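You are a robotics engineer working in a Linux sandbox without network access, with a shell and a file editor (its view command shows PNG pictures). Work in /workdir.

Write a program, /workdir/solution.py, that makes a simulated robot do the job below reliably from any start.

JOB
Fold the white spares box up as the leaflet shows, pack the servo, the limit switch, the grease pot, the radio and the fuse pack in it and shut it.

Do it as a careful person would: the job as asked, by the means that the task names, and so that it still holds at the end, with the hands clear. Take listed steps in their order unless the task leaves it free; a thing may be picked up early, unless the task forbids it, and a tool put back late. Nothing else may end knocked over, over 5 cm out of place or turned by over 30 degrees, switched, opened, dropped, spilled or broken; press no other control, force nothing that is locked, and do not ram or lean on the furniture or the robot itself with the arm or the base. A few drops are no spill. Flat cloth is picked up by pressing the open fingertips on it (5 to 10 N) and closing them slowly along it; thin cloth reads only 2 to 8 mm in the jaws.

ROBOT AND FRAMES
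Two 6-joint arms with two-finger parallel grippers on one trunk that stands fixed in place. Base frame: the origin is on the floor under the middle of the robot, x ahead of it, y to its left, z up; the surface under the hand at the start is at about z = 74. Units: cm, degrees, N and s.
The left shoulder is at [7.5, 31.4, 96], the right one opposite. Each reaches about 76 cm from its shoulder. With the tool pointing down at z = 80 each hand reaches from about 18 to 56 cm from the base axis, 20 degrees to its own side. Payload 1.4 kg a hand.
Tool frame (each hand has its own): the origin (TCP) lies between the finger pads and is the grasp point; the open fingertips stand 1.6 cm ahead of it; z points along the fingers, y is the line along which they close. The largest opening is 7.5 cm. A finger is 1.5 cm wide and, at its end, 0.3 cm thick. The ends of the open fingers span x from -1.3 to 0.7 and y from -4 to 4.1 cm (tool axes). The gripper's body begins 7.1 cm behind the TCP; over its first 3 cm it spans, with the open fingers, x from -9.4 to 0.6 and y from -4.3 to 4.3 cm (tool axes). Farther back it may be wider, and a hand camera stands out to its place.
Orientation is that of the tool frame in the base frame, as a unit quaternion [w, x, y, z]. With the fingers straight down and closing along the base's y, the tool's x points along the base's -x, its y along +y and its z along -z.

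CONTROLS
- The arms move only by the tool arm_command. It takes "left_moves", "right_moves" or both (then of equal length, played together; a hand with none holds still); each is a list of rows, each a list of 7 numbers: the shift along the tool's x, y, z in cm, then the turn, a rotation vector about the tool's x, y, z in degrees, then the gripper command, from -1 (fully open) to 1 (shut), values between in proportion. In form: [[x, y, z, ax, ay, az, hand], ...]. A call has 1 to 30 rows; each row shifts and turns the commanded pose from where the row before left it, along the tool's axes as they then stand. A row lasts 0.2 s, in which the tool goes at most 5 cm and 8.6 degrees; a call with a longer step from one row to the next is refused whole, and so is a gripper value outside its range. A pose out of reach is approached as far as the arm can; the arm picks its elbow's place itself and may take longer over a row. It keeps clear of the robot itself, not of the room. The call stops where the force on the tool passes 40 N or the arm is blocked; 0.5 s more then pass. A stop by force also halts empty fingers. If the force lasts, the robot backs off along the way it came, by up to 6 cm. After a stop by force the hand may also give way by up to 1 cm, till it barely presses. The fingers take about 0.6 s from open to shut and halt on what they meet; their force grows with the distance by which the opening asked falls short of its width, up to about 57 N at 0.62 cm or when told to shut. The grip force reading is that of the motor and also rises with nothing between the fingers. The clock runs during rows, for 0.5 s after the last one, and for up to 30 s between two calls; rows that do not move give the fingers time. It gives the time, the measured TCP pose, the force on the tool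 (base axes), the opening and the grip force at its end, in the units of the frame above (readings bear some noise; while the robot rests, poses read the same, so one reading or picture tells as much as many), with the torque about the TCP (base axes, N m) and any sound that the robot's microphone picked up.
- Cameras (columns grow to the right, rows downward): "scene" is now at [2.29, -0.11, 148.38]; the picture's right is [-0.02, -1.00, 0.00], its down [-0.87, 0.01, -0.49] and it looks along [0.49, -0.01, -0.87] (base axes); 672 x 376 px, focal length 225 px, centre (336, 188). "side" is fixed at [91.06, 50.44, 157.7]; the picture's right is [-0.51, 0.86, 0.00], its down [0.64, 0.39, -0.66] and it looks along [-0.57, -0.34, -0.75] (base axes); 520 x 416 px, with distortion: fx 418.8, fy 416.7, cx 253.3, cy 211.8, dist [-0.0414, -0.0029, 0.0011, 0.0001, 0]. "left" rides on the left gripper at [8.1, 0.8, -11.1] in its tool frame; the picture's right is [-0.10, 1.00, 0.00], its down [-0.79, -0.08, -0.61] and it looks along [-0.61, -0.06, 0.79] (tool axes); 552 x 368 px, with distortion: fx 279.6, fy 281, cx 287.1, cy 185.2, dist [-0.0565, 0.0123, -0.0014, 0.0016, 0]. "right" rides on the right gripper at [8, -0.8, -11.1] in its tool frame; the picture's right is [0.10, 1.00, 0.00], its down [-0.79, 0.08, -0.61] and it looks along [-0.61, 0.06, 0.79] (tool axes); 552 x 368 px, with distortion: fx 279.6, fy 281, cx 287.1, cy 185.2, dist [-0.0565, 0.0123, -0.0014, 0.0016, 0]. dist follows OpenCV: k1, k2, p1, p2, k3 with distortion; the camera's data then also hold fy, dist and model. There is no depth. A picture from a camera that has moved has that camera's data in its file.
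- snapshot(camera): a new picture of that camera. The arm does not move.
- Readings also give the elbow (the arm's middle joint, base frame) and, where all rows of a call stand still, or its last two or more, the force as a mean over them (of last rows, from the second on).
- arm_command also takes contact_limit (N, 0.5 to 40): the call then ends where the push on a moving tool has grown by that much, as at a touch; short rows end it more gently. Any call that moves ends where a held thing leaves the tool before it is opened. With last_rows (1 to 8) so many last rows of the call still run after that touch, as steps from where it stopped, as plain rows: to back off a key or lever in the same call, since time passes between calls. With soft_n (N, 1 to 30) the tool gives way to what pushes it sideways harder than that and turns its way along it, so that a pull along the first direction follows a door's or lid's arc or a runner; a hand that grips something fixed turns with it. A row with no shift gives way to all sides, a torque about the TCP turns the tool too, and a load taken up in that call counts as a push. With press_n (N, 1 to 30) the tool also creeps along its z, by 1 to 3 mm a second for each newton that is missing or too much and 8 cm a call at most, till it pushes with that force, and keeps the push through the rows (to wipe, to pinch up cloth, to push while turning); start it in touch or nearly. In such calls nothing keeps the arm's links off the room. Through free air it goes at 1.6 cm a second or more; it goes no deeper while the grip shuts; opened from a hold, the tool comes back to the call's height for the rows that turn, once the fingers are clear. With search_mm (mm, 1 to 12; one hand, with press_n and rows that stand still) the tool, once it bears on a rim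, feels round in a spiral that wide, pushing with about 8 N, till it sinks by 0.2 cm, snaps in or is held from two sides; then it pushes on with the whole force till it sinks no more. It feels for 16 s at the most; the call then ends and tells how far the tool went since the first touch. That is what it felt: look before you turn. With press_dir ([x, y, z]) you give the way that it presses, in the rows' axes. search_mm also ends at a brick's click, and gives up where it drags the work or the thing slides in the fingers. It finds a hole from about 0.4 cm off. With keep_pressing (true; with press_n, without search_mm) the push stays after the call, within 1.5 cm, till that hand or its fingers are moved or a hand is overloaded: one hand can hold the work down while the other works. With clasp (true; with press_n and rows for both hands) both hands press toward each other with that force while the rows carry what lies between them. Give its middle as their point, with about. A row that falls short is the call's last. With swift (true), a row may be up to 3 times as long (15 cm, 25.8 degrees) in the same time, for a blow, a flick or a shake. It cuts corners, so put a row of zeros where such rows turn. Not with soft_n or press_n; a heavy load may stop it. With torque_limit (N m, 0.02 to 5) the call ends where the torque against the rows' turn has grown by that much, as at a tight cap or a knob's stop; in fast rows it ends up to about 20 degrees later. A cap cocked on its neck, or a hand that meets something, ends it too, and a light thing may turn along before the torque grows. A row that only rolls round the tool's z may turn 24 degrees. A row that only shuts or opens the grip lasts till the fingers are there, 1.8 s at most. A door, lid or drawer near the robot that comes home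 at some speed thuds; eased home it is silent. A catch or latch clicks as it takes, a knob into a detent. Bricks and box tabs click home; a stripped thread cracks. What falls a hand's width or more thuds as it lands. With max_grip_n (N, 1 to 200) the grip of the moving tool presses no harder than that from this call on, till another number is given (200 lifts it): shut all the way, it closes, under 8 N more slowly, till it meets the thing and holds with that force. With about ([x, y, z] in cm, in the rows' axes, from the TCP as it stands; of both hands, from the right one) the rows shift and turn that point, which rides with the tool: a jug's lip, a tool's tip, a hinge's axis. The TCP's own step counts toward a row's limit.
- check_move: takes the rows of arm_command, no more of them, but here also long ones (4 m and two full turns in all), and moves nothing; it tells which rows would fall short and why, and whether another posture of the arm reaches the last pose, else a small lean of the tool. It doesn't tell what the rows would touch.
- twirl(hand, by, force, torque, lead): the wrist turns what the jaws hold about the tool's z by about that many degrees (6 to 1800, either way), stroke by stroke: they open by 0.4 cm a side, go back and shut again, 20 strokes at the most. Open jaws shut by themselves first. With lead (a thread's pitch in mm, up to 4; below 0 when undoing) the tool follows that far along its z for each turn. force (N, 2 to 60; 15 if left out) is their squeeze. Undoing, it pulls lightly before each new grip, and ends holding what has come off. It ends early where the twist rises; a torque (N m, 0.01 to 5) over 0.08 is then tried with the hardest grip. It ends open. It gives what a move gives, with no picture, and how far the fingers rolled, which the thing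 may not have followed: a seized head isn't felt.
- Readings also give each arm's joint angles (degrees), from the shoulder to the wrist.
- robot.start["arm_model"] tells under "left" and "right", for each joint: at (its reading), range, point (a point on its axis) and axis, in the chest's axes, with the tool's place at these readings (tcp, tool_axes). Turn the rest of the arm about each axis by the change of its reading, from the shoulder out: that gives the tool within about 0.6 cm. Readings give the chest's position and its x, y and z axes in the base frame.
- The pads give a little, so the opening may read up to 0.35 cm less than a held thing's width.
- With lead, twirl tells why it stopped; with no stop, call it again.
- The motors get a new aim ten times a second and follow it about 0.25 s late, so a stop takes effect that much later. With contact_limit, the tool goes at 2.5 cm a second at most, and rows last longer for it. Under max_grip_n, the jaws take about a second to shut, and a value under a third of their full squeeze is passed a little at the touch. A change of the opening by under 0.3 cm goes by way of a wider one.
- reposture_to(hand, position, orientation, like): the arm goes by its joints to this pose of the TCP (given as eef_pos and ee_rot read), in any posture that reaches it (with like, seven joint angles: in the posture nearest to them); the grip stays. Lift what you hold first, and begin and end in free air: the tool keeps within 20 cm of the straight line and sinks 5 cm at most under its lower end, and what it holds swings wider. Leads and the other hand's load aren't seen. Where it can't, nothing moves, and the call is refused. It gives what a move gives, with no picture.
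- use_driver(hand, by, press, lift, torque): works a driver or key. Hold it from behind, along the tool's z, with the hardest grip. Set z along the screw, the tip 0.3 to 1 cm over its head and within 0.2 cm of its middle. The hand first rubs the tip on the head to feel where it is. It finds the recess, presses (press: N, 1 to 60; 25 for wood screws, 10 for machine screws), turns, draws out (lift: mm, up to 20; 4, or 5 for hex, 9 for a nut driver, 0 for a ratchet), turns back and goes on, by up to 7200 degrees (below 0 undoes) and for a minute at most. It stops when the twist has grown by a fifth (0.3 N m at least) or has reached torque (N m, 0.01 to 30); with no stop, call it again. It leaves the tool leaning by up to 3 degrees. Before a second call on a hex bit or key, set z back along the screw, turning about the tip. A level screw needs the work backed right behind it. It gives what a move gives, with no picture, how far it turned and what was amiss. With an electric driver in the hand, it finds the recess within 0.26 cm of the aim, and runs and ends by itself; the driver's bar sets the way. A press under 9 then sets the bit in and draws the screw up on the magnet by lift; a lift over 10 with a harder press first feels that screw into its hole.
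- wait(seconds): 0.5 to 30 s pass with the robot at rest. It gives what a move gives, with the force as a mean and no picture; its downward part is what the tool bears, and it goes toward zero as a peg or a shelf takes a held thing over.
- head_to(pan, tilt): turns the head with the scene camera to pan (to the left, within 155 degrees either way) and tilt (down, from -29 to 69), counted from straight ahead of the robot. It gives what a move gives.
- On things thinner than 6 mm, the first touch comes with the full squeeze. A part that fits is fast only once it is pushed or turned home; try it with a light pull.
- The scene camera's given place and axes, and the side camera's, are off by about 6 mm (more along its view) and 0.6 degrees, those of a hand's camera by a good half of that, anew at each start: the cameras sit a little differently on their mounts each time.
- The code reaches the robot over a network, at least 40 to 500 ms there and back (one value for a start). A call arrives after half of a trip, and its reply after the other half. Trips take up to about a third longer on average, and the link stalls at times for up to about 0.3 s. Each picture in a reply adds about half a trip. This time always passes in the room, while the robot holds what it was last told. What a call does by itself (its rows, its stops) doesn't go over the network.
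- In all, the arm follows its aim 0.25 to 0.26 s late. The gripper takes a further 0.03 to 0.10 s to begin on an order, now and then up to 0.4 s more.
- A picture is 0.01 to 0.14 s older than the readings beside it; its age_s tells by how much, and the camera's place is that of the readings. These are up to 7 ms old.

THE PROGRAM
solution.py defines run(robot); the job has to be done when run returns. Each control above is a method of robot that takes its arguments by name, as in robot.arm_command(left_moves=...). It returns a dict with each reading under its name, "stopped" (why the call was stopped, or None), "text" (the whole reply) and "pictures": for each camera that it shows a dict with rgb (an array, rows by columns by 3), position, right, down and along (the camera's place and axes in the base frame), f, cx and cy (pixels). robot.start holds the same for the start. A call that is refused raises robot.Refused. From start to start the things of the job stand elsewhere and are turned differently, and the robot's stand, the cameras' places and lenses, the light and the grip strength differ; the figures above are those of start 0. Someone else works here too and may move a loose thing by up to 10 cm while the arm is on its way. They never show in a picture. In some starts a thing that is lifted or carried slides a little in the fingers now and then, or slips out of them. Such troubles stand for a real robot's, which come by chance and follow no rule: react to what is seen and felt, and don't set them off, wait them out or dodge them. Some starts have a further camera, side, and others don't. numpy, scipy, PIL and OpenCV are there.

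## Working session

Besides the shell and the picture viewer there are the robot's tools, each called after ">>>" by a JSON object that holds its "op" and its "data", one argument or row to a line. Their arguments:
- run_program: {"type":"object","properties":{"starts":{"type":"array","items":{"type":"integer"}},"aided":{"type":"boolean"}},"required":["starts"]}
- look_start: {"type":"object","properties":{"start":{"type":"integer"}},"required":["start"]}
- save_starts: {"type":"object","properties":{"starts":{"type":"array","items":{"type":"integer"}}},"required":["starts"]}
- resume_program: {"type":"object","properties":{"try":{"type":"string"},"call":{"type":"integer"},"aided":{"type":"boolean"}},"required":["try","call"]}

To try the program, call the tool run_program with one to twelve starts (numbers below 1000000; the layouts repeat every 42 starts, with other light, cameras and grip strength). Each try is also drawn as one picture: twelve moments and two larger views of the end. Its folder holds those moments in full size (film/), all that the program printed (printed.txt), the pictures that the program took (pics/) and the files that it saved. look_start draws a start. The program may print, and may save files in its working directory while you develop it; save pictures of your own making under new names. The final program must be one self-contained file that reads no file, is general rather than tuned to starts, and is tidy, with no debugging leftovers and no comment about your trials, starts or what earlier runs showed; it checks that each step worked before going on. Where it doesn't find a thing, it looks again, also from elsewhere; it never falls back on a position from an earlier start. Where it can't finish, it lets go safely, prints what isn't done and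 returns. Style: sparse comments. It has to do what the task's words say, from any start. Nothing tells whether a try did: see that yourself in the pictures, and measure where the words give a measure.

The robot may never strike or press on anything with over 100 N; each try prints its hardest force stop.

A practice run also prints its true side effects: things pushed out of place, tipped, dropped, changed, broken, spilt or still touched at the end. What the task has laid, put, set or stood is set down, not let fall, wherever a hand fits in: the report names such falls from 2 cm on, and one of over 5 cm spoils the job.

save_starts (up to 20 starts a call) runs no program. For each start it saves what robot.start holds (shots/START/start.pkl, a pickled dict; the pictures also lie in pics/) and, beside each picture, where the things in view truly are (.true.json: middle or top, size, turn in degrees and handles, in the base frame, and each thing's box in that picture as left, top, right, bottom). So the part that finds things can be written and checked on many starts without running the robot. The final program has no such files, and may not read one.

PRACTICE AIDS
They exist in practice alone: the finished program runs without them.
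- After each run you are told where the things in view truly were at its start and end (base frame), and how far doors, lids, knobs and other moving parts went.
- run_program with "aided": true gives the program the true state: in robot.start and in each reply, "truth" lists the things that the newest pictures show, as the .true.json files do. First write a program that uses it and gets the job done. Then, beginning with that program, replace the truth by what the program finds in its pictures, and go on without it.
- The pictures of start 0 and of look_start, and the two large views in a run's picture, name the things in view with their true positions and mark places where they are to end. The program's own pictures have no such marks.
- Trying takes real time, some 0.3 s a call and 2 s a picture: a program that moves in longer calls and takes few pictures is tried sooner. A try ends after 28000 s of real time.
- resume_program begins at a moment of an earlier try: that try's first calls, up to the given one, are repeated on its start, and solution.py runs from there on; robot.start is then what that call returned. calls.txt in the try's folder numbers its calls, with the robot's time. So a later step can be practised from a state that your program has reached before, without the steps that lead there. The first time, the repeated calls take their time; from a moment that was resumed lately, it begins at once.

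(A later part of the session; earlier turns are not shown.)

```bash
cd /workdir; ls; wc -l src/*.py exp/h.py exp/full.py; nproc; free -g
```

```text
__pycache__
b
b2
ed.py
ev.py
exp
fit0.py
fm.py
it0.py
it1.py
it2.py
it3.py
it4.py
it5.py
it6.py
it7.py
lg
lib0.py
lk.py
log.txt
mont.py
off.py
old
pics
pl.py
plansim.py
runs
shots
show
sm
solution.py
src
start0
t1.py
t2.py
t3.py
trace.txt
v
   194 src/base.py
   106 src/bench.py
    81 src/calib.py
   392 src/folds.py
   223 src/items.py
   128 src/job.py
   158 src/lid.py
   115 src/model.py
   277 src/motion.py
    87 src/parts.py
   120 src/plan.py
    53 src/scene.py
   189 src/track.py
   115 exp/h.py
    47 exp/full.py
  2285 total
2
               total        used        free      shared  buff/cache   available
Mem:               3           0           3           0           0           3
Swap:              0           0           0
```

```bash
cd /workdir; cat src/job.py
```

```text
EARS = {'back ear-': 158, 'back ear+': 158, 'front ear-': 142, 'front ear+': 142}  # how far each is bent


class Job(Closer):
    def stages(self):
        return [('find the blank and the parts', self.take_in), ('fold up the side walls', self.fold_sides),
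                ('fold in the ears', self.fold_ears), ('fold up the front wall and tuck it in', self.fold_front),
                ('fold up the wings and the flap', self.fold_lid), ('pack the parts', self.pack_parts),
                ('raise the back wall', self.fold_back), ('shut the lid', self.shut_lid)]

    def take_in(self):
        self.survey()
        self.loose = {name: self.spot(name) for name in PARTS}
        self.claim_space()

    def raise_flaps(self, flaps):
        """Folds up each flap, given with how far to bend it and where it may rest; those in reach come first."""
        while flaps:
            name = self.easiest({name: [sweeping_ways(name, self.angles)] for name in flaps})
            self.raise_flap(name, *flaps.pop(name))

    def fold_sides(self):
        self.raise_flaps({'side+': (142, 74), 'side-': (142, 74)})

    def ear_steps(self, name, arm):
        """One hand turns the ear, while the other one holds the card down well away from it."""
        end = 'front' if arm is self.front_arm() else 'back'
        depths = (20.5, 22) if name.startswith(end) else (36, 38)
        return ear_ways(arm, name, self.angles, EARS[name]), holding_ways(self.other(arm), end, depths)

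    def fold_ears(self):
        front, back = self.front_arm(), self.back_arm()
        for _ in range(10):
            names = [name for name, most in EARS.items() if self.angles[name] < 0.5 * most]
            if not names:
                return
            jobs = [(name, back) for name in names if 'back' in name] + [(name, front) for name in names]
            options = {job: self.ear_steps(*job) for job in jobs}
            job = self.easiest(options)
            self.fold_ear(job[0], *self.choose(*options[job]))
        raise Trouble('the ears did not fold in')

    def front_low(self):
        return bool(self.angles['front'] < 32 and self.angles['front'] + self.angles['roll'] < 115)

    def fold_front(self):
        arm = self.front_arm()
        for _ in range(8):
            steps = [holding_ways(self.other(arm), 'front', (22, 24.5)), tucking_ways(arm)]
            if self.angles['front'] < 8:
                self.raise_flap('roll', 0, 15, later=steps + [lifting_ways(arm, self.angles)])
            hold, tuck, *lift = self.choose(*steps, *[lifting_ways(arm, self.angles)] * self.front_low())
            self.hold_down(hold)
            if lift:
                self.lift_front(*lift)
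            tried = not self.front_low()
            tucked = tried and self.tuck_roll(tuck)
            self.release(hold.arm)
            self.look(arm, changed={'front': (0, 95), 'roll': (30, 135)} if tried and not tucked else None)
            if tucked:
                self.seat_top(self.choose(seating_ways(arm)))
                self.release(arm)
                self.look(arm)
                return
        raise Trouble('the tabs of the front wall did not click in')

    def fold_lid(self):
        self.raise_flaps({'wing+': (171, 91), 'wing-': (171, 91), 'flap': (122, 55)})

    def pack_parts(self):
        for name in PARTS:
            self.pack(name)

    def fold_back(self):
        front, back = self.front_arm(), self.back_arm()
        for _ in range(5):
            if self.slope() > 30:
                return
            low = self.slope() < 8
            ways = hoisting_ways(back, self.angles) if low else raising_ways(back, self.angles)
            later = [raising_ways(back, self.angles), closing_ways(back, {'back': 40, 'lid': 0}), guiding_ways(front, self.angles)]
            way, hold = self.choose(ways, seating_ways(front), later=later)
            self.seat_top(hold)
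            (self.hoist if low else self.raise_back)(way)
            self.park(back)
            self.release(front)
            self.park()
            self.look(changed={'back': (0, 40 if low else 80), 'lid': (-10, 30)})
        raise Trouble('the back wall did not come up')

    def shut_lid(self):
        for _ in range(4):
            self.tuck_flap(*self.choose(closing_ways(self.back_arm(), self.angles), guiding_ways(self.front_arm(), self.angles)))
            self.angles.update(back=80, lid=30)
            self.park()
            self.take(self.robot.wait(seconds=10))
            self.look(changed={'back': (30, 90), 'lid': (0, 95)})
            if self.slope() > 174:
                return
        raise Trouble('the lid did not stay shut')

    def give_up(self):
        """Lets go of whatever the hands hold, and takes them away."""
        for arm in self.arms:
            if self.parked(arm):
                continue
            arm.start_afresh()
            self.jaws(arm, min(arm.width + 2, OPEN), max_grip_n=200)
            self.go(arm, shift(0, 0, 6) @ arm.goal, speed=5)
        self.park()


def run(robot):
    job = Job(robot)
    stages = job.stages()
    try:
        while stages:
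            stages[0][1]()
            del stages[0]
        print('The box is folded, packed and shut.')
    except (Trouble, robot.Refused) as trouble:
        print(f'Stopped, as {trouble}. Not done:', '; '.join(text for text, _ in stages))
        try:
            job.give_up()
        except (Trouble, robot.Refused):
            print('The hands could not be taken to their resting places.')
```

```bash
cd /workdir; cat src/folds.py
```

```text
LEVEL = -2.5  # the roll that puts one fingertip on the card and the other on the table
GRIPPED = 0.12  # shut jaws read wider than this with card between them
SPOTS = {'side': (-6, 0, 6), 'wing': (-2, 0, 2), 'flap': (-4, 0, 4), 'roll': (-2, 0, 2), 'fron': (-3, 0, 3)}


def crease_frames(name, angles):
    """Hinge frames at the places along a flap where a hand may work."""
    return [hinge_frame(name, angles) @ shift(0, y + {'wing+': 1.2, 'wing-': -1.2}.get(name, 0), 0) for y in SPOTS[name[:4]]]


def about_crease(H, degrees):
    """The turn that folds the panel of this hinge frame on by so many degrees."""
    return turn_about(apply(H, (0, 0, CARD / 2)), -H[:3, 1] * degrees)


def jaw_pose(frame, inner, outer, y, side, pitch):
    """The pose and opening that put the two fingertips at these (x, z) of a frame."""
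    (a, b), (c, d) = inner, outer
    return hand_pose(frame, ((a + c) / 2, y, (b + d) / 2), side, bearing(d - b, c - a), pitch), float(np.hypot(c - a, d - b))


def rolled(way, anchor, roll, width):
    """The hand's pose in the box frame with one fingertip on the card, anchor cm inside the crease."""
    return hand_pose(way.H, (-anchor, 0, CARD), way.side, roll, way.pitch, at=TIP - vec(0, way.side * width / 2, 0))


def tip_loads(way, outer):
    """The push of each fingertip, when the one outside the flap bears this share."""
    return vec(1 - outer, outer)[::way.side] * 26


def sweeping_ways(name, angles):
    """One fingertip bears on the card inside a flap, while the hand rolls about it and the other one lifts the flap."""
    length, angle = panel_length(name), np.clip(angles[name], 0, 90)
    outer = length * cos(angle) + 0.4 + 0.7 * sin(angle)
    anchor = 1.25 if name == 'roll' else min(7.4 - outer, length + 1.3)
    tops = (43,) if name == 'roll' else (29,) if angle < 8 else (42, 33) if angle < 50 else (35,)
    ways = []
    for H, side, pitch, top in itertools.product(crease_frames(name, angles), (1, -1), (-12, 0, 12, 24), tops):
        way = Way(abs(pitch) / (5 if angle < 8 else 12) + (tops[0] - top) / 4, [], 6.0, family(name), apply(H, (-anchor, 0, 0)),
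                  H=H, side=side, pitch=pitch, top=top, anchor=anchor, span=anchor + outer, length=length, angle=angle)
        start = rolled(way, anchor, 0, way.span)
        way.poses = np.array([shift(0, 0, length * sin(angle) + 2) @ start, start, rolled(way, anchor, top / 2, way.span - 1),
                              rolled(way, anchor, top, 4)])
        if name == 'roll':
            way.touches = way.touches + ['front ear+', 'front ear-']
            way.cost += abs(H[0, 3]) + 3 * (pitch < 10) - abs(pitch) / 8
        ways.append(way)
    return ways


def ear_ways(arm, name, angles, most):
    """The jaws take an ear from above and turn it in. To reach farther, they may hold its wall upright meanwhile."""
    H, wall, ways = hinge_frame(name), PANELS[name][0], []
    up, out = H[:3, 1] * np.sign(H[0, 1] * H[0, 3]), H[:3, 0]
    edge_on = pose(np.array([np.cross(out, up), out, up]).T, apply(H, (0, 0, CARD / 2)))
    turns = np.r_[np.linspace(angles[name], most, 12), np.linspace(0.9 * most, 0.58 * most, 4)]
    for first, last in ((angles[wall],) * 2, (92, 88)):
        walls = np.interp(turns - angles[name], (0, 40), (first, last))
        ears = np.array([panel_poses({wall: a, name: b})[NAMES.index(name)] for a, b in zip(walls, turns)])
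        for side, pitch in itertools.product((1, -1), (-15, 0, 12, 24, 33)):
            path = ears @ hand_pose(edge_on, (0, 3.2, 0.5), side, 0, pitch)
            entry = shift(np.sign(H[0, 3]) * 3.8 * (cos(angles[wall]) - cos(first)), 0, 0) @ path[0]
            ways.append(Way(abs(pitch) / 12 + (first == 92), [shift(0, 0, 3) @ entry, entry, *path[:12:2], path[11]], 2.5,
                            [name, wall], only=arm, path=path))
    return ways


def drawing_ways(angles, move):
    """The hand takes a wall that stands, or else bears on the floor with both fingertips."""
    ways = []
    for name in standing_walls(angles):
        for H, side, pitch in itertools.product(crease_frames(name, angles), (1, -1), (-12, 0, 12, 24, 33)):
            T = about_crease(H, angles[name] - 90) @ hand_pose(H, (0, 0, 2.8), side, 0, pitch)
            lifted = [shift(0, 0, 3) @ T, move @ shift(0, 0, 4.5) @ T]
            ways.append(Way(abs(pitch) / 12, [T, move @ T] + lifted, 3.0, family(name), fixed=[0, 2]))
    for u, v, twist, pitch in itertools.product((-4, 0, 4), (1, 5), range(0, 360, 30), (0, 15, 28)) if not ways else ():
        T = hand_pose(np.eye(4), (u, v, CARD), 1, 0, pitch, twist)
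        ways.append(Way(pitch / 12 + abs(u) / 4, [T, move @ T, shift(0, 0, 3) @ T], 7.5, fixed=[0, 2]))
    return ways


def holding_ways(arm, end, depths):
    """Shut jaws bear on the card at these distances from one end of the floor, leaning away from it."""
    H = hinge_frame(end)
    ways = []
    for x, y, side, pitch in itertools.product(depths, (-3, 0, 3), (1, -1), (0, 14, 26)):
        T = hand_pose(H, (-x, y, CARD), side, 26, pitch)
        ways.append(Way(pitch / 12 + abs(y) / 6 + (max(depths) - x) / 2, [T, shift(0, 0, 7) @ T], 0.0, only=arm, bears=T[:3, 3]))
    return ways


def seating_ways(arm):
    """Shut jaws bear on the top of the front wall, and leave the room over the box free."""
    ways = []
    for twist, pitch in itertools.product(range(0, 360, 30), (0, 12, 24)):
        T = hand_pose(np.eye(4), (0, -8.85, 5.2), 1, 0, pitch, twist)
        if apply(T, hand_points(0.0))[:, 1].max() < -2:
            ways.append(Way(pitch / 24 + abs(sin(twist)), [T, shift(0, 0, 7) @ T], 0.0, NAMES, only=arm, bears=T[:3, 3]))
    return ways


def carried(grip, start, front, lean):
    """Where a hand that took the upright roll-over at one angle of the front wall goes, for another one and a lean inward."""
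    inner = NAMES.index('inner')
    before, after = (panel_poses({'front': f, 'roll': 90 + tilt - f})[inner] for f, tilt in ((start, 0), (front, lean)))
    return after @ inv(before) @ grip


def lifting_ways(arm, angles):
    """The jaws take the roll-over, crease it by leaning inward, and draw the front wall up by it."""
    start, ways = max(angles['front'], 0), []
    rise = shift(0, WALL * (1 - cos(start)), WALL * sin(start))
    for H, side, pitch, lean in itertools.product(rise @ np.array(crease_frames('roll', {})), (1, -1), (-12, 0, 12, 24), (42, 34)):
        poses = [hand_pose(H, tip, side, 0, pitch) for tip in ((2.5, 0, 0.4), (2.5, 0, 3.5), (0, 0, 2.7))]
        poses += [carried(poses[2], start, front, lean) for front in (0, 45, 85)]
        ways.append(Way(abs(pitch) / 12 + (42 - lean) / 4, poses + [poses[4] @ shift(0, 0, -4)], 3.0,
                        family('front') + ['front ear+', 'front ear-'], only=arm, H=H, side=side, pitch=pitch, lean=lean))
    return ways


def tucking_tips():
    """The (x, z) of the fingertip that folds the roll-over down, and of the one that backs the front wall."""
    tips = [((8, 7.5), (9, 7.5)), ((0.3, 7.5), (6.2, 3.2)), ((-1.1, 7.3), (3.2, 3.4)), ((-2.3, 6.9), (1.2, 3.9))]
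    for a in range(79, 172, 7):
        x, z, radius = (np.interp(a, (70, 170), ends) for ends in ((1.15, -0.2), (5.65, 5.4), (3.7, 3.3)))
        x, z = x - radius * sin(a), z + radius * cos(a)
        tips.append(((x, z), (np.interp(a, (79, 135), (0.95, 0.35)), np.clip(z - 0.5, 2.2, 3.4))))
    return tips + [((-0.95, 2.7), (0.2, 2.7))]


def tucking_ways(arm):
    """The jaws fold the roll-over down near one end; then the hand leans along the wall and its body bears on the top."""
    H = hinge_frame('front')
    ways = []
    for side, pitch in itertools.product((1, -1), (-24, -12, 0, 12, 24)):
        path = [jaw_pose(H, *tips, 4.5 * side, side, pitch) for tips in tucking_tips()]
        seat = hand_pose(H, (-0.35, 4.5 * side, 3.3), side, 0, -30)
        poses = [path[k][0] for k in (0, 1, 2, 3, 8, -1)] + [seat, shift(0, 0, 3) @ path[0][0], shift(0, 0, 5) @ seat]
        ways.append(Way(abs(pitch) / 12, poses, 4.2, NAMES, only=arm, path=path, seat=seat))
    return ways


class Folder(Planner):
    def hover(self, arm, goal, width):
        """Takes a hand to the goal over the top of the box, after taking the other one out of the way."""
        other = self.other(arm)
        if not (other.busy or self.parked(other)):
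            self.park(other)
        self.travel({arm: goal}, self.height(), width)

    def approach(self, arm, goal, above, width, **options):
        self.hover(arm, shift(0, 0, above) @ goal, width)
        self.go(arm, goal, speed=4, **options)
        self.settle(arm)

    def lift_off(self, arm, cm):
        """Takes the load off a hand that bears down, and raises it."""
        rows = self.track(arm, [shift(0, 0, 0.02 * arm.load.sum()) @ arm.goal], 10, rest=2, load=(0, 0))
        arm.load = np.zeros(2)
        self.play({arm: rows + self.track(arm, [shift(0, 0, cm + 0.5) @ arm.goal], 10)[1:]}, max_grip_n=200)

    def slide_box(self, goal):
        """Draws the box over the table, as far toward the goal as one hand reaches."""
        for share in (1, 0.6, 0.3):
            end = blend(self.B, goal, share)
            ways = drawing_ways(self.angles, inv(self.B) @ end)
            way = self.best([w for w in ways if w.clear(self.angles)])
            if way:
                break
        else:
            raise Trouble('the box could not be moved')
        arm, start = way.arm, self.B @ way.poses[0]
        if way.touches:
            self.approach(arm, start, 3, 3.0)
            self.jaws(arm, 0, rest=4, max_grip_n=200)
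        else:
            self.approach(arm, shift(0, 0, 0.4) @ start, 1.5, OPEN)
            self.press(arm, (4, 4), 0.4)
        touch, move = arm.now, end @ inv(self.B)
        self.go(arm, move @ arm.goal, speed=5)
        miss = (move @ touch - arm.now)[:3, 3]
        self.go(arm, shift(miss[0], miss[1], 0) @ arm.goal, speed=3)
        moved = arm.now @ inv(touch) @ self.B
        self.B = planar(*moved[:2, 3], yaw_of(moved), TABLE)
        if way.touches:
            self.let_go(arm)
        else:
            arm.goal = shift(*(arm.now[:2, 3] - arm.goal[:2, 3]), 0) @ arm.goal
            self.lift_off(arm, 5)
        self.look(arm, slide=2.5)

    def set_down(self, way):
        """Puts the fingertips on either side of a flap's edge and bears down. Tells whether that went well."""
        arm, flat = way.arm, way.angle < 8
        start = self.B @ rolled(way, way.anchor, LEVEL, way.span)
        self.approach(arm, shift(0, 0, 0.45) @ start, way.length * sin(way.angle) + 1.2, way.span)
        if flat:
            self.press(arm, (4.5, 4.5), 0.45)
            self.go(arm, (arm.goal @ shift(0, -0.55 * way.side, 0), way.span - 1.2), rest=3, max_grip_n=20)
            way.anchor = np.clip(arm.width - way.length * cos(way.angle), way.anchor - 0.7, way.anchor)
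        stopped = self.press(arm, tip_loads(way, 0.4 * flat), 0.45 * (not flat))
        way.sunk = way.level = (self.B @ rolled(way, way.anchor, LEVEL, arm.width) - arm.goal)[2, 3]
        way.origin = 0.0
        way.origin = self.inside(way) - way.anchor
        return not stopped

    def inside(self, way):
        """How far inside the crease the inner fingertip stands."""
        return -apply(inv(self.B @ way.H) @ way.arm.now, TIP - vec(0, way.side * way.arm.width / 2, 0))[0] - way.origin

    def roll_to(self, way, roll, width, jaws=None, pull=0.3, **options):
        """Rolls the hand about its inner fingertip, and keeps that one's push up."""
        way.sunk += 0.7 * self.sinking(way.arm)
        way.roll = roll
        goal = shift(0, 0, -way.sunk) @ self.B @ rolled(way, way.anchor + pull, roll, width)
        options.setdefault('load', tip_loads(way, 0))
        return self.go(way.arm, goal, speed=2.5, width=jaws or width, **options)

    def prise(self, way):
        """Rolls the hand while its jaws pinch the edge of a flap that lies flat."""
        arm = way.arm
        jaws = arm.width - 1.2
        stopped = self.roll_to(way, LEVEL, arm.width - 0.1, jaws, 0, load=arm.load, rest=2, max_grip_n=14)
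        for roll in np.linspace(LEVEL, way.top, int(way.top / 6) + 2)[1:]:
            if stopped or arm.squeeze < 1.5:
                break
            stopped = self.roll_to(way, roll, arm.width, jaws, 0.1, max_grip_n=14 if roll < 19 else 11)
        return not stopped

    def roll_up(self, way, most):
        """Rolls the hand while its jaws press on a raised flap's edge; lays the flap over once the edge has slid up the pad."""
        arm = way.arm
        for roll in np.linspace(LEVEL, way.top, 5):
            steep = np.degrees(np.arcsin(min(sin(way.angle) + way.anchor / way.length * sin(roll - LEVEL), sin(79))))
            width = way.anchor * cos(roll) + way.length * cos(steep)
            jaws = max(width - 1.2, way.anchor * cos(roll) + 0.85)
            if self.roll_to(way, roll, width, jaws if roll == LEVEL or jaws < arm.opening - 0.32 else arm.opening,
                            rest=4 * (roll == LEVEL), max_grip_n=12 if steep > 52 else 8.5):
                return False
        inside = self.inside(way)
        if arm.width - inside * cos(roll) > way.length * cos(64) or inside < 2.6:
            return True
        radius = min(0.75 * way.length, inside * sin(way.top))
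        for angle in np.arange(roll + 85, most + 12, 12).clip(0, most):
            turned = about_crease(np.eye(4), angle)
            tip, edge = (apply(turned, (r, 0, z))[[0, 2]] + (inside, -CARD) for r, z in ((radius, 0), (way.length, CARD)))
            if edge @ tip < 0:
                break
            if self.roll_to(way, bearing(tip[1], tip[0]), np.linalg.norm(tip), pull=0.8, max_grip_n=30):
                return False
        return True

    def sweep(self, way, most):
        """Works a flap up as far as one placing of the hand allows, and keeps it there so that the fold sets."""
        arm = way.arm
        if self.set_down(way) and (self.prise(way) if way.angle < 8 else self.roll_up(way, most)):
            self.take(self.robot.wait(seconds=5))
            span = min(way.anchor + way.length + 0.3, OPEN)
            steps = ((way.roll, arm.width + 0.5, way.sunk - 0.1), (way.roll / 2, span, way.level - 0.15), (4, span, way.level - 0.3))
            self.go(arm, *[(shift(0, 0, -sunk) @ self.B @ rolled(way, way.anchor, r, w), w) for r, w, sunk in steps],
                    speed=7, load=arm.load / 2)
        else:
            self.jaws(arm, min(arm.width + 2, OPEN), max_grip_n=200)
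        self.lift_off(arm, way.length + 1)

    def stand_up(self, way, length, angle, rise=0.0):
        """Takes a half raised flap between the jaws, which set it upright as they shut."""
        arm, H = way.arm, self.B @ way.H
        depth = min(length * sin(angle) - 0.25, 2.4)
        low = length * sin(angle) + CARD / 2 - depth
        ends = length * cos(angle), low * cos(angle) / sin(angle)
        outer = max(ends) + (0.7 if angle < 45 else 1.3)
        inner = min(ends) - 1.3 if angle > 30 else -0.5
        self.approach(arm, hand_pose(H, ((outer + inner) / 2, 0, low), way.side, 0, way.pitch), depth + 1, outer - inner)
        self.jaws(arm, 0, rest=3, max_grip_n=9)
        tips = [((length - depth / sin(a) / 2) * cos(a), 0, (length + rise) * sin(a) + CARD / 2 - depth)
                for a in np.linspace(angle, 90, 5)[1:]]
        self.go(arm, *[hand_pose(H, tip, way.side, 0, way.pitch) for tip in tips], speed=2.5, max_grip_n=22)
        self.jaws(arm, 0, rest=2, max_grip_n=200)
        return arm.squeeze > 10 and GRIPPED < arm.width < 0.45

    def fold_ear(self, name, way, hold):
        arm, path = way.arm, self.B @ way.path
        self.hold_down(hold)
        self.approach(arm, self.B @ way.poses[1], 3, 4.0)
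        self.go(arm, (path[0], 1.5), (path[0], 0), speed=3, rest=4, max_grip_n=200)
        changed = {PANELS[name][0]: (30, 100)}
        if arm.width > GRIPPED:
            self.go(arm, *path[1:12], speed=8)
            changed = {name: (55 if arm.width > GRIPPED else -10, 120)}
            self.take(self.robot.wait(seconds=4))
            self.go(arm, *path[12:], speed=8)
        self.let_go(arm)
        self.release(hold.arm)
        self.look(arm, changed=changed)

    def raise_flap(self, name, most, enough, later=()):
        """Folds up a flap that lies on the table, till it rests at enough degrees. A way that gains nothing is dropped."""
        dropped = set()
        for _ in range(16):
            before = self.angles[name]
            if before >= enough - len(dropped):
                return
            ways = sweeping_ways(name, self.angles)
            ahead = later or [sweeping_ways(name, {**self.angles, name: 75})]
            try:
                way = self.choose([w for w in ways if (w.side, w.pitch) not in dropped], later=ahead)
            except Trouble:
                way = self.choose(ways, later=ahead)
            self.sweep(way, most)
            self.look(way.arm, changed={name: (0, 105 if most else 50)})
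            if self.angles[name] < before + 2:
                dropped.add((way.side, way.pitch))
        raise Trouble(f'the {name} did not fold up')

    def let_go(self, arm, width=2.5, rise=4.5):
        self.jaws(arm, width, rest=2)
        self.go(arm, shift(0, 0, rise) @ arm.goal)

    def front_arm(self):
        return self.arms[int(self.B[1, 1] > 0)]

    def back_arm(self):
        return self.other(self.front_arm())

    def hold_down(self, way, force=14):
        self.approach(way.arm, shift(0, 0, 0.4) @ self.B @ way.poses[0], 1.5, 0.0)
        self.press(way.arm, (force / 2, force / 2), 0.4)
        way.arm.busy = True

    def seat_top(self, way):
        """Presses the top of the front wall down as far as it goes, and keeps the box held by it."""
        self.hold_down(way, 16)
        for force in (14, 9):
            self.press(way.arm, (force, force))
            self.take(self.robot.wait(seconds=4))

    def release(self, arm):
        self.lift_off(arm, 7)
        arm.busy = False

    def lift_front(self, way):
        """Creases the roll-over and draws the front wall up by it."""
        arm, start = way.arm, max(self.angles['front'], 0)
        held = self.stand_up(way, panel_length('roll'), start + self.angles['roll'], 0.5)
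        if held:
            grip = inv(self.B) @ arm.goal
            bend = [(start * (1 - s), way.lean * s) for s in np.linspace(0, 1, 7)[1:]]
            for part, seconds in ((bend, 6), ([(a, way.lean) for a in np.linspace(0, 85, 9)[1:]], 4)):
                self.go(arm, *[self.B @ carried(grip, start, *angles) for angles in part], speed=5)
                self.take(self.robot.wait(seconds=seconds))
            held = arm.width > GRIPPED
            self.go(arm, *[self.B @ carried(grip, start, a, way.lean) for a in (72, 60, 48)], speed=6)
        self.jaws(arm, 3.0, rest=2)
        self.go(arm, arm.goal @ shift(0, 0, -4.5))
        self.look(arm, changed={'front': (25, 65), 'roll': (40, 90)} if held else {'front': (0, 60), 'roll': (0, 90)})
        if self.angles['roll'] < 25:
            self.angles['roll'] = min(self.angles['roll'], 7)  # too low for the jaws: it has to be prised up further

    def tuck_roll(self, way):
        """Folds the roll-over down over the ears and presses its tabs into their slots. Tells whether they clicked."""
        arm, path = way.arm, [(self.B @ T, width) for T, width in way.path]
        self.heard = ''
        self.approach(arm, path[0][0], 2, path[0][1])
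        self.go(arm, *path[1:4], speed=4, max_grip_n=200)
        self.settle(arm)
        for goal in path[4:]:
            self.go(arm, goal, speed=3)
            for _ in range(3):
                if max(arm.force[2], arm.squeeze) < 19:
                    break
                self.take(self.robot.wait(seconds=3))
            if arm.force[2] > 15 and (arm.now - goal[0])[2, 3] > 1.1:
                self.go(arm, shift(0, 0, 5) @ arm.goal)
                return False
        self.go(arm, (self.B @ way.seat, 1.2), speed=5)
        self.settle(arm)
        self.jaws(arm, 0, rest=6, max_grip_n=10)
        down = [float(x) for x in -arm.read[2, :3]]
        for _ in range(3):
            clicked = 'click' in self.heard
            self.go(arm, rest=24, press_n=30, press_dir=down)
            arm.start_afresh()
            if clicked:
                break
        self.let_go(arm, 3.0, 7)
        if 'click' in self.heard:
            self.angles.update({'front': 90, 'roll': 180, 'side+': 89, 'side-': 89, 'front ear+': 90, 'front ear-': 90})
        return 'click' in self.heard
```

```bash
cd /workdir; cat src/base.py src/model.py src/plan.py
```

```text
"""Folds the white spares box from its flat blank, packs five parts in it and shuts it."""
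import functools
import itertools
import re

import cv2
import numpy as np
from scipy import ndimage
from scipy.optimize import least_squares
from scipy.spatial.transform import Rotation

HANDS = ('left', 'right')
TABLE = 74.0
DOWN = np.diag([-1.0, 1.0, -1.0])


class Trouble(Exception):
    """A step that could not be done."""


def vec(*a):
    return np.array(a, float)


def unit(v):
    return np.asarray(v, float) / np.linalg.norm(v)


def cos(degrees):
    return np.cos(np.radians(degrees))


def sin(degrees):
    return np.sin(np.radians(degrees))


def bearing(y, x):
    return np.degrees(np.arctan2(y, x))


def wrap(degrees, period=360):
    return (degrees + period / 2) % period - period / 2


def rot(v):
    """The matrix of a rotation vector in degrees."""
    return cv2.Rodrigues(np.radians(np.asarray(v, float)))[0]


def unrot(R):
    return np.degrees(Rotation.from_matrix(R).as_rotvec())


def pose(R=None, p=(0, 0, 0)):
    T = np.eye(4)
    if R is not None:
        T[:3, :3] = R
    T[:3, 3] = p
    return T


def shift(x, y, z):
    return pose(None, (x, y, z))


def planar(x, y, yaw, z=0.0):
    return pose(rot((0, 0, yaw)), (x, y, z))


def yaw_of(T):
    return bearing(T[1, 0], T[0, 0])


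def nudge(x):
    return pose(rot(x[:3]), x[3:6])


def inv(T):
    return pose(T[:3, :3].T, -T[:3, :3].T @ T[:3, 3])


def apply(T, X):
    return np.asarray(X, float) @ T[:3, :3].T + T[:3, 3]


def turn_about(point, v):
    R = rot(v)
    return pose(R, np.asarray(point, float) - R @ point)


def blend(A, B, s):
    return pose(A[:3, :3] @ rot(s * unrot(A[:3, :3].T @ B[:3, :3])), A[:3, 3] + s * (B[:3, 3] - A[:3, 3]))


def apart(A, B):
    """The distance and the angle between two poses."""
    return np.linalg.norm(B[:3, 3] - A[:3, 3]), np.linalg.norm(unrot(A[:3, :3].T @ B[:3, :3]))


class Chain:
    """The kinematics of an arm: an upright joint, three parallel ones and a two-joint wrist."""

    def __init__(self, model, chest):
        self.used = [i for i, a in enumerate(model['axis']) if np.linalg.norm(a) > 0.5]
        self.at = np.array(model['at'], float)[self.used]
        self.lo, self.hi = np.array(model['range'], float)[self.used].T
        self.points = apply(chest, np.array(model['point'])[self.used])
        self.axes = np.array([chest[:3, :3] @ unit(model['axis'][i]) for i in self.used])
        self.tool = chest @ pose(Rotation.from_matrix(np.array(model['tool_axes']).T).as_matrix(), model['tcp'])
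        normal, bend, roll = self.axes[[1, 4, 5]]
        self.square = self.at.copy()
        self.square[4] += wrap(bearing(-normal @ roll, normal @ np.cross(bend, roll)), 180)
        T, points, axes = self.frames(self.square)
        wrist = points[5] + axes[5] * ((points[4] - points[5]) @ axes[5])
        self.wrist = apply(inv(T), wrist)
        self.heading = bearing(-axes[1][0], axes[1][1])
        back = rot((0, 0, -self.heading))
        self.plane = [complex(*(back @ (p - points[0]))[[0, 2]]) for p in (*points[1:4], wrist)]
        self.basis = Rotation.from_matrix(back @ np.array([axes[1], axes[4], np.cross(axes[1], axes[4])]).T).as_matrix()
        self.roll_sign = np.sign(axes[5] @ np.cross(axes[1], axes[4]))
        self.rest = (back @ T[:3, :3]).T @ self.basis

    def frames(self, q):
        T, points, axes = np.eye(4), [], []
        for p, a, d in zip(self.points, self.axes, q - self.at):
            points.append(apply(T, p))
            axes.append(T[:3, :3] @ a)
            T = T @ turn_about(p, a * d)
        return T @ self.tool, np.array(points), np.array(axes)

    def forward(self, q):
        return self.frames(q)[0]

    def inverse(self, T):
        """Joint angles for an array of tool poses, and the room in degrees that is left to the nearest limit."""
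        R = T[..., :3, :3]
        W = T[..., :3, 3] + R @ self.wrist - self.points[0]
        heading = bearing(W[..., 1], W[..., 0])
        c, s = cos(heading)[..., None], sin(heading)[..., None]
        M = np.stack([c * R[..., 0, :] + s * R[..., 1, :], c * R[..., 1, :] - s * R[..., 0, :], R[..., 2, :]], -2)
        M = self.basis.T @ M @ self.rest
        pitch = bearing(-M[..., 1, 2], M[..., 2, 2])
        bend = np.degrees(np.arcsin(np.clip(M[..., 0, 2], -1, 1)))
        roll = bearing(-M[..., 0, 1], M[..., 0, 0]) * self.roll_sign
        shoulder, elbow, hand, wrist = self.plane
        span = np.hypot(W[..., 0], W[..., 1]) + 1j * W[..., 2] - shoulder
        span = span - (wrist - hand) * np.exp(-1j * np.radians(pitch))
        a, b, d = abs(elbow - shoulder), abs(hand - elbow), np.abs(span)
        upper = np.angle(span) + np.arccos(np.clip((a * a + d * d - b * b) / (2 * a * d), -1, 1))
        lower = np.angle(span - a * np.exp(1j * upper))
        first = wrap(np.degrees(np.angle(elbow - shoulder) - upper))
        second = wrap(np.degrees(np.angle(hand - elbow) - lower))
        turn = wrap(heading - self.heading) * np.sign(self.axes[0][2])
        q = wrap(self.square + np.stack([turn, first, second - first, pitch - second, bend, roll], -1))
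        return q, np.minimum(np.minimum(q - self.lo, self.hi - q).min(-1), 5 * (a + b - 0.6 - d))


class Picture:
    def __init__(self, data):
        self.rgb = np.asarray(data['rgb'])
        self.K = np.array([[data['f'], 0, data['cx']], [0, data.get('fy', data['f']), data['cy']], [0, 0, 1.0]])
        self.dist = np.array(data.get('dist', np.zeros(5)), float)
        R = Rotation.from_matrix(np.array([data['right'], data['down'], data['along']]).T).as_matrix()
        self.given = pose(R, data['position'])
        self.T = self.given
        self.balls = []

    def pixels(self, C):
        """The pixels of points in the camera's frame."""
        z = np.maximum(C[..., 2], 0.5)
        x, y = C[..., 0] / z, C[..., 1] / z
        k1, k2, p1, p2 = self.dist[:4]
        r = np.minimum(x * x + y * y, 2.5)
        g = 1 + r * (k1 + k2 * r)
        u = x * g + 2 * p1 * x * y + p2 * (r + 2 * x * x)
        v = y * g + 2 * p2 * x * y + p1 * (r + 2 * y * y)
        return np.stack([self.K[0, 0] * u + self.K[0, 2], self.K[1, 1] * v + self.K[1, 2]], -1)

    def project(self, X, T=None):
        return self.pixels(apply(inv(self.T if T is None else T), X))

    def on_plane(self, uv, z):
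        n = cv2.undistortPoints(np.array(uv, float).reshape(-1, 1, 2), self.K, self.dist).reshape(-1, 2)
        d = np.c_[n, np.ones(len(n))] @ self.T[:3, :3].T
        return self.T[:3, 3] + d * ((z - self.T[2, 3]) / np.minimum(d[:, 2], -1e-3))[:, None]

    def from_above(self, xs, ys, z):
        """The level plane at height z on a grid (rows along x, columns along y), and where it is in view."""
        X = np.stack([*np.meshgrid(xs, ys, indexing='ij'), np.full((len(xs), len(ys)), z)], -1)
        C = apply(inv(self.T), X)
        uv = self.pixels(C).astype(np.float32)
        h, w = self.rgb.shape[:2]
        seen = (C[..., 2] > 1) & (uv > 0).all(-1) & (uv < (w - 1, h - 1)).all(-1)
        return cv2.remap(self.rgb, uv, None, cv2.INTER_LINEAR).astype(np.float32), seen


CARD = 0.28
WALL = 4.92
SIDES = {'+': 1, '-': -1}


def both(points):
    return points + [(-u, v) for u, v in points[::-1]]


def blank_panels():
    """For each panel of the flat blank: its parent, the middle of its crease, the way outward and its outline.

    The box frame lies on the table under the middle of the floor, with v toward the lid and u across.
    """
    panels = {
        'floor': (None, (0, 0), (0, 1), both([(8.65, -9.15), (8.65, 9.15)])),
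        'front': ('floor', (0, -9.15), (0, -1), both([(8.65, -9.15), (8.65, -14.07)])),
        'roll': ('front', (0, -14.07), (0, -1), both([(8.3, -14.07), (8.3, -14.75)])),
        'inner': ('roll', (0, -14.75), (0, -1),
                  both([(8.3, -14.75), (8.3, -19.3), (6.5, -19.3), (6.3, -19.6), (3.1, -19.6), (2.9, -19.3)])),
        'back': ('floor', (0, 9.15), (0, 1), both([(8.65, 9.15), (8.65, 14.04)])),
        'lid': ('back', (0, 14.04), (0, 1), both([(8.2, 14.04), (8.2, 31.35)])),
        'flap': ('lid', (0, 31.35), (0, 1), both([(7.8, 31.35), (6.7, 35.4)]))}
    for c, s in SIDES.items():
        for name, parent, crease, out, outline in (
                ('side', 'floor', (8.65, 0), (1, 0), [(8.65, -8.8), (13.57, -8.8), (13.57, 8.8), (8.65, 8.8)]),
                ('front ear', 'side' + c, (11.1, -8.8), (0, -1),
                 [(8.9, -8.8), (13.3, -8.8), (13.3, -12.8), (12.3, -14.7), (8.9, -14.7)]),
                ('back ear', 'side' + c, (11.1, 8.8), (0, 1),
                 [(8.9, 8.8), (13.3, 8.8), (13.3, 12.5), (12.3, 14.4), (8.9, 14.4)]),
                ('wing', 'lid', (8.2, 23), (1, 0),
                 [(8.2, 14.65), (9.4, 15.15), (10.6, 16.3), (11.6, 17.7), (12.4, 19.2), (12.4, 29.2), (8.2, 30.65)])):
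            panels[name + c] = (parent, (s * crease[0], crease[1]), (s * out[0], out[1]),
                                [(s * u, v) for u, v in outline])
    return panels


PANELS = blank_panels()
NAMES = list(PANELS)
HINGES = [name for name in NAMES if name not in ('floor', 'inner')]
SLOTS = [[(s * 2.85, -8.62), (s * 6.55, -8.62), (s * 6.55, -8.17), (s * 2.85, -8.17)] for s in (1, -1)]


def panel_poses(angles):
    """Where each panel's flat coordinates lie in the box frame. The roll-over's two creases share its angle."""
    poses = {'floor': np.eye(4)}
    for name in NAMES[1:]:
        parent, crease, (a, b), _ = PANELS[name]
        angle = angles.get('roll', 0) / 2 if name in ('roll', 'inner') else angles.get(name, 0)
        poses[name] = poses[parent] @ turn_about(vec(*crease, CARD / 2), vec(b, -a, 0) * angle)
    return np.array([poses[n] for n in NAMES])


def family(name):
    return [name] + [m for n in NAMES if PANELS[n][0] == name for m in family(n)]


def rim_points(step=0.45):
    """Points along all outlines: panel, place, way outward and the panel beyond (-1 at a cut edge)."""
    outlines = [np.array(PANELS[n][3], np.float32) for n in NAMES]
    found = []
    for i, outline, hole in [(i, o, False) for i, o in enumerate(outlines)] + [(0, np.float32(s), True) for s in SLOTS]:
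        for a, b in zip(outline, np.roll(outline, -1, 0)):
            length = np.linalg.norm(b - a)
            if length < 0.8:
                continue
            out = vec(b[1] - a[1], a[0] - b[0]) / length
            if (cv2.pointPolygonTest(outline, tuple(map(float, (a + b) / 2 + 0.05 * out)), False) > 0) != hole:
                out = -out
            n = max(1, int(length / step))
            for s in (np.arange(n) + 0.5) / n:
                p = a + s * (b - a)
                beyond = [j for j, o in enumerate(outlines)
                          if j != i and cv2.pointPolygonTest(o, tuple(map(float, p + 0.05 * out)), False) > 0]
                found.append((i, (*p, CARD / 2), (*out, 0), beyond[0] if beyond else -1))
    return [np.array(column) for column in zip(*found)]


RIM_PANEL, RIM_PLACE, RIM_OUT, RIM_BEYOND = rim_points()
HULLS = [cv2.convexHull(np.array(PANELS[n][3], np.float32), clockwise=False)[:, 0].astype(float) for n in NAMES]


def footprint(angles):
    """Points along the outlines of all panels, in the box frame."""
    T = panel_poses(angles)[RIM_PANEL[::3]]
    return np.einsum('nij,nj->ni', T[:, :3, :3], RIM_PLACE[::3]) + T[:, :3, 3]


def hidden(points, owner, eye, poses):
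    """Which points of the box frame some panel hides from the eye."""
    result = np.zeros(len(points), bool)
    for i, (T, hull) in enumerate(zip(poses, HULLS)):
        P, E = apply(inv(T), points), apply(inv(T), eye)
        a, b = P[:, 2] - CARD / 2, E[2] - CARD / 2
        crosses = (a * b < 0) & (owner != i)
        if crosses.any():
            X = P[crosses, :2] + (E[:2] - P[crosses, :2]) * (a / (a - b + 1e-12))[crosses, None]
            along = np.roll(hull, -1, 0) - hull
            along /= np.linalg.norm(along, axis=1)[:, None]
            D = X[:, None] - hull
            result[crosses] |= (along[:, 0] * D[..., 1] - along[:, 1] * D[..., 0] > -0.15).all(1)
    return result


def hinge_frame(name, angles=None):
    """A frame on a panel's crease, fixed to its parent: x is the way outward when flat, z the parent's inner side."""
    parent, crease, (a, b), _ = PANELS[name]
    return panel_poses(angles or {})[NAMES.index(parent)] @ planar(*crease, bearing(b, a)) @ shift(0.34 * (name == 'roll'), 0, 0)


def panel_length(name):
    _, crease, out, outline = PANELS[name]
    return 4.89 if name == 'roll' else float(((np.array(outline) - crease) @ out).max())


class Way:
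    """One way to do a step: the hand's key poses in the box frame, what it costs and how it is carried out."""

    def __init__(self, cost, poses, width, touches=(), bears=None, **details):
        self.cost, self.poses, self.width, self.touches, self.bears = cost, np.array(poses), width, touches, bears
        self.arm = self.only = None
        self.fixed, self.margin = slice(None), 0.7
        self.__dict__.update(details)

    def clearance(self, angles):
        """How near the hand comes to the table and to the panels that it isn't meant to touch."""
        cloud, finger = hand_cloud(self.width)
        P = spread(self.poses[self.fixed], cloud)
        least = P[:, ~finger, 2].min()
        for name, T, hull in zip(NAMES, panel_poses(angles), HULLS):
            if T[2, 2] < 0.995 or apply(T, vec(*hull[0], 0))[2] > 1:
                Q = apply(inv(T), P[:, ~finger] if name in self.touches else P)
                out = np.maximum(np.r_[hull.min(0), 0] - Q, Q - np.r_[hull.max(0), CARD])
                least = min(least, np.linalg.norm(np.maximum(out, 0), axis=-1).min())
        return least

    def clear(self, angles):
        return self.clearance(angles) > self.margin


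def standing_walls(angles):
    return [name for name in ('side+', 'side-') if angles[name] > 50]


class Planner(Bench):
    """Chooses among the ways to do a step, and shifts the box where none is in reach."""

    def __init__(self, robot):
        super().__init__(robot)
        self.loose = {}
        self.bounds = None

    def claim_space(self):
        """The box may be moved within the span of the blank and the parts, but no farther from the robot."""
        P = apply(self.B, footprint({}))
        ys = np.r_[P[:, 1], [T[1, 3] for T in self.loose.values()]]
        self.bounds = (vec(15, ys.min() - 1), vec(P[:, 0].max() + 1.5, ys.max() + 1))

    def part_gap(self, P, but=()):
        return gap_to({name: T for name, T in self.loose.items() if name not in but}, P)

    def costs(self, ways, boxes, margin):
        """The cost of each way with each arm at each pose of the box; infinite where it can't be done."""
        table = np.full((len(boxes), len(ways), 2), np.inf)
        for j, way in enumerate(ways):
            poses = boxes[:, None] @ way.poses
            fine = self.part_gap(spread(poses, hand_points(way.width)), way.touches).min(1) > 0.6
            if way.bears is not None:
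                fine &= spread(boxes, way.bears[None])[:, 0, 0] > self.edge + margin / 2
            for k, arm in enumerate(self.arms):
                if way.only in (None, arm):
                    room = arm.room(poses, way.width).min(1)
                    table[:, j, k] = np.where(fine & (room > margin), way.cost + 0.3 * np.maximum(12 - room, 0), np.inf)
        return table

    def places(self):
        """Poses to which the box can be slid, nearest first, with the cost of going there."""
        turns = np.arange(-60, 61, 6) if standing_walls(self.angles) else [0]
        steps = np.array(list(itertools.product(np.arange(-14, 9, 2), np.arange(-21, 22, 3), turns)))
        cost = np.linalg.norm(steps * vec(1, 0.8, 0.35), axis=1)
        x, y, yaw = self.B[0, 3], self.B[1, 3], yaw_of(self.B)
        rim = footprint(self.angles)
        weight = rim.mean(0)[None]
        start = self.part_gap(apply(self.B, rim))
        for i in np.argsort(cost)[1:]:
            path = np.array([planar(*(vec(x, y, yaw) + s * steps[i]), TABLE) for s in (0.25, 0.5, 0.75, 1)])
            P = spread(path, rim)
            if (P[-1, :, :2] > self.bounds[0]).all() and (P[-1, :, :2] < self.bounds[1]).all() \
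                    and min(path[-1, 0, 3] - 2, spread(path[-1], weight)[0, 0]) > self.edge + 4.5:
                overhang = max(0, self.edge + 10 - path[-1, 0, 3])
                yield path[-1], cost[i] + overhang + 8 * max(0, min(start, 1) - self.part_gap(P).min())

    def better_place(self, steps):
        """The cost of sliding the box to where all these steps can be done, and that pose; None if there is none."""
        best, least = None, np.inf
        places = self.places()
        while True:
            batch = list(itertools.islice(places, 60))
            if not batch or min(cost for _, cost in batch) > least:
                return least, best
            boxes = np.array([B for B, _ in batch])
            total = sum(self.costs(ways, boxes, 6).min((1, 2)) for ways in steps) + [cost for _, cost in batch]
            if total.min() < least:
                best, least = boxes[total.argmin()], total.min()

    def best(self, ways):
        """The best of the ways with the box where it is, or None."""
        table = self.costs(ways, self.B[None], 3)[0]
        if not np.isfinite(table).any():
            return None
        j, k = np.unravel_index(table.argmin(), table.shape)
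        ways[j].arm = self.arms[k]
        return ways[j]

    def easiest(self, options):
        """The key of those steps that are in reach, or else of those for which the box has to move least."""
        options = {key: [[w for w in step if w.clear(self.angles)] for step in steps] for key, steps in options.items()}
        ready = [key for key, steps in options.items() if all(map(self.best, steps))]
        return ready[0] if ready else min(options, key=lambda key: self.better_place(options[key])[0] if all(options[key]) else np.inf)

    def choose(self, *steps, later=()):
        """The best way for each step. If the box has to move for them, it is put where the later steps can be done too."""
        steps, later = ([[w for w in step if w.clear(self.angles)] for step in s] for s in (steps, later))
        for _ in range(5 if all(steps) else 0):
            best = [self.best(ways) for ways in steps]
            if all(best) and self.B[0, 3] > self.edge + 5:
                return best if len(best) > 1 else best[0]
            goal = self.better_place(steps + [step for step in later if step])[1] if later else None
            goal = self.better_place(steps)[1] if goal is None else goal
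            if goal is None:
                break
            self.slide_box(goal)
        raise Trouble('no way was found to reach the box')
```

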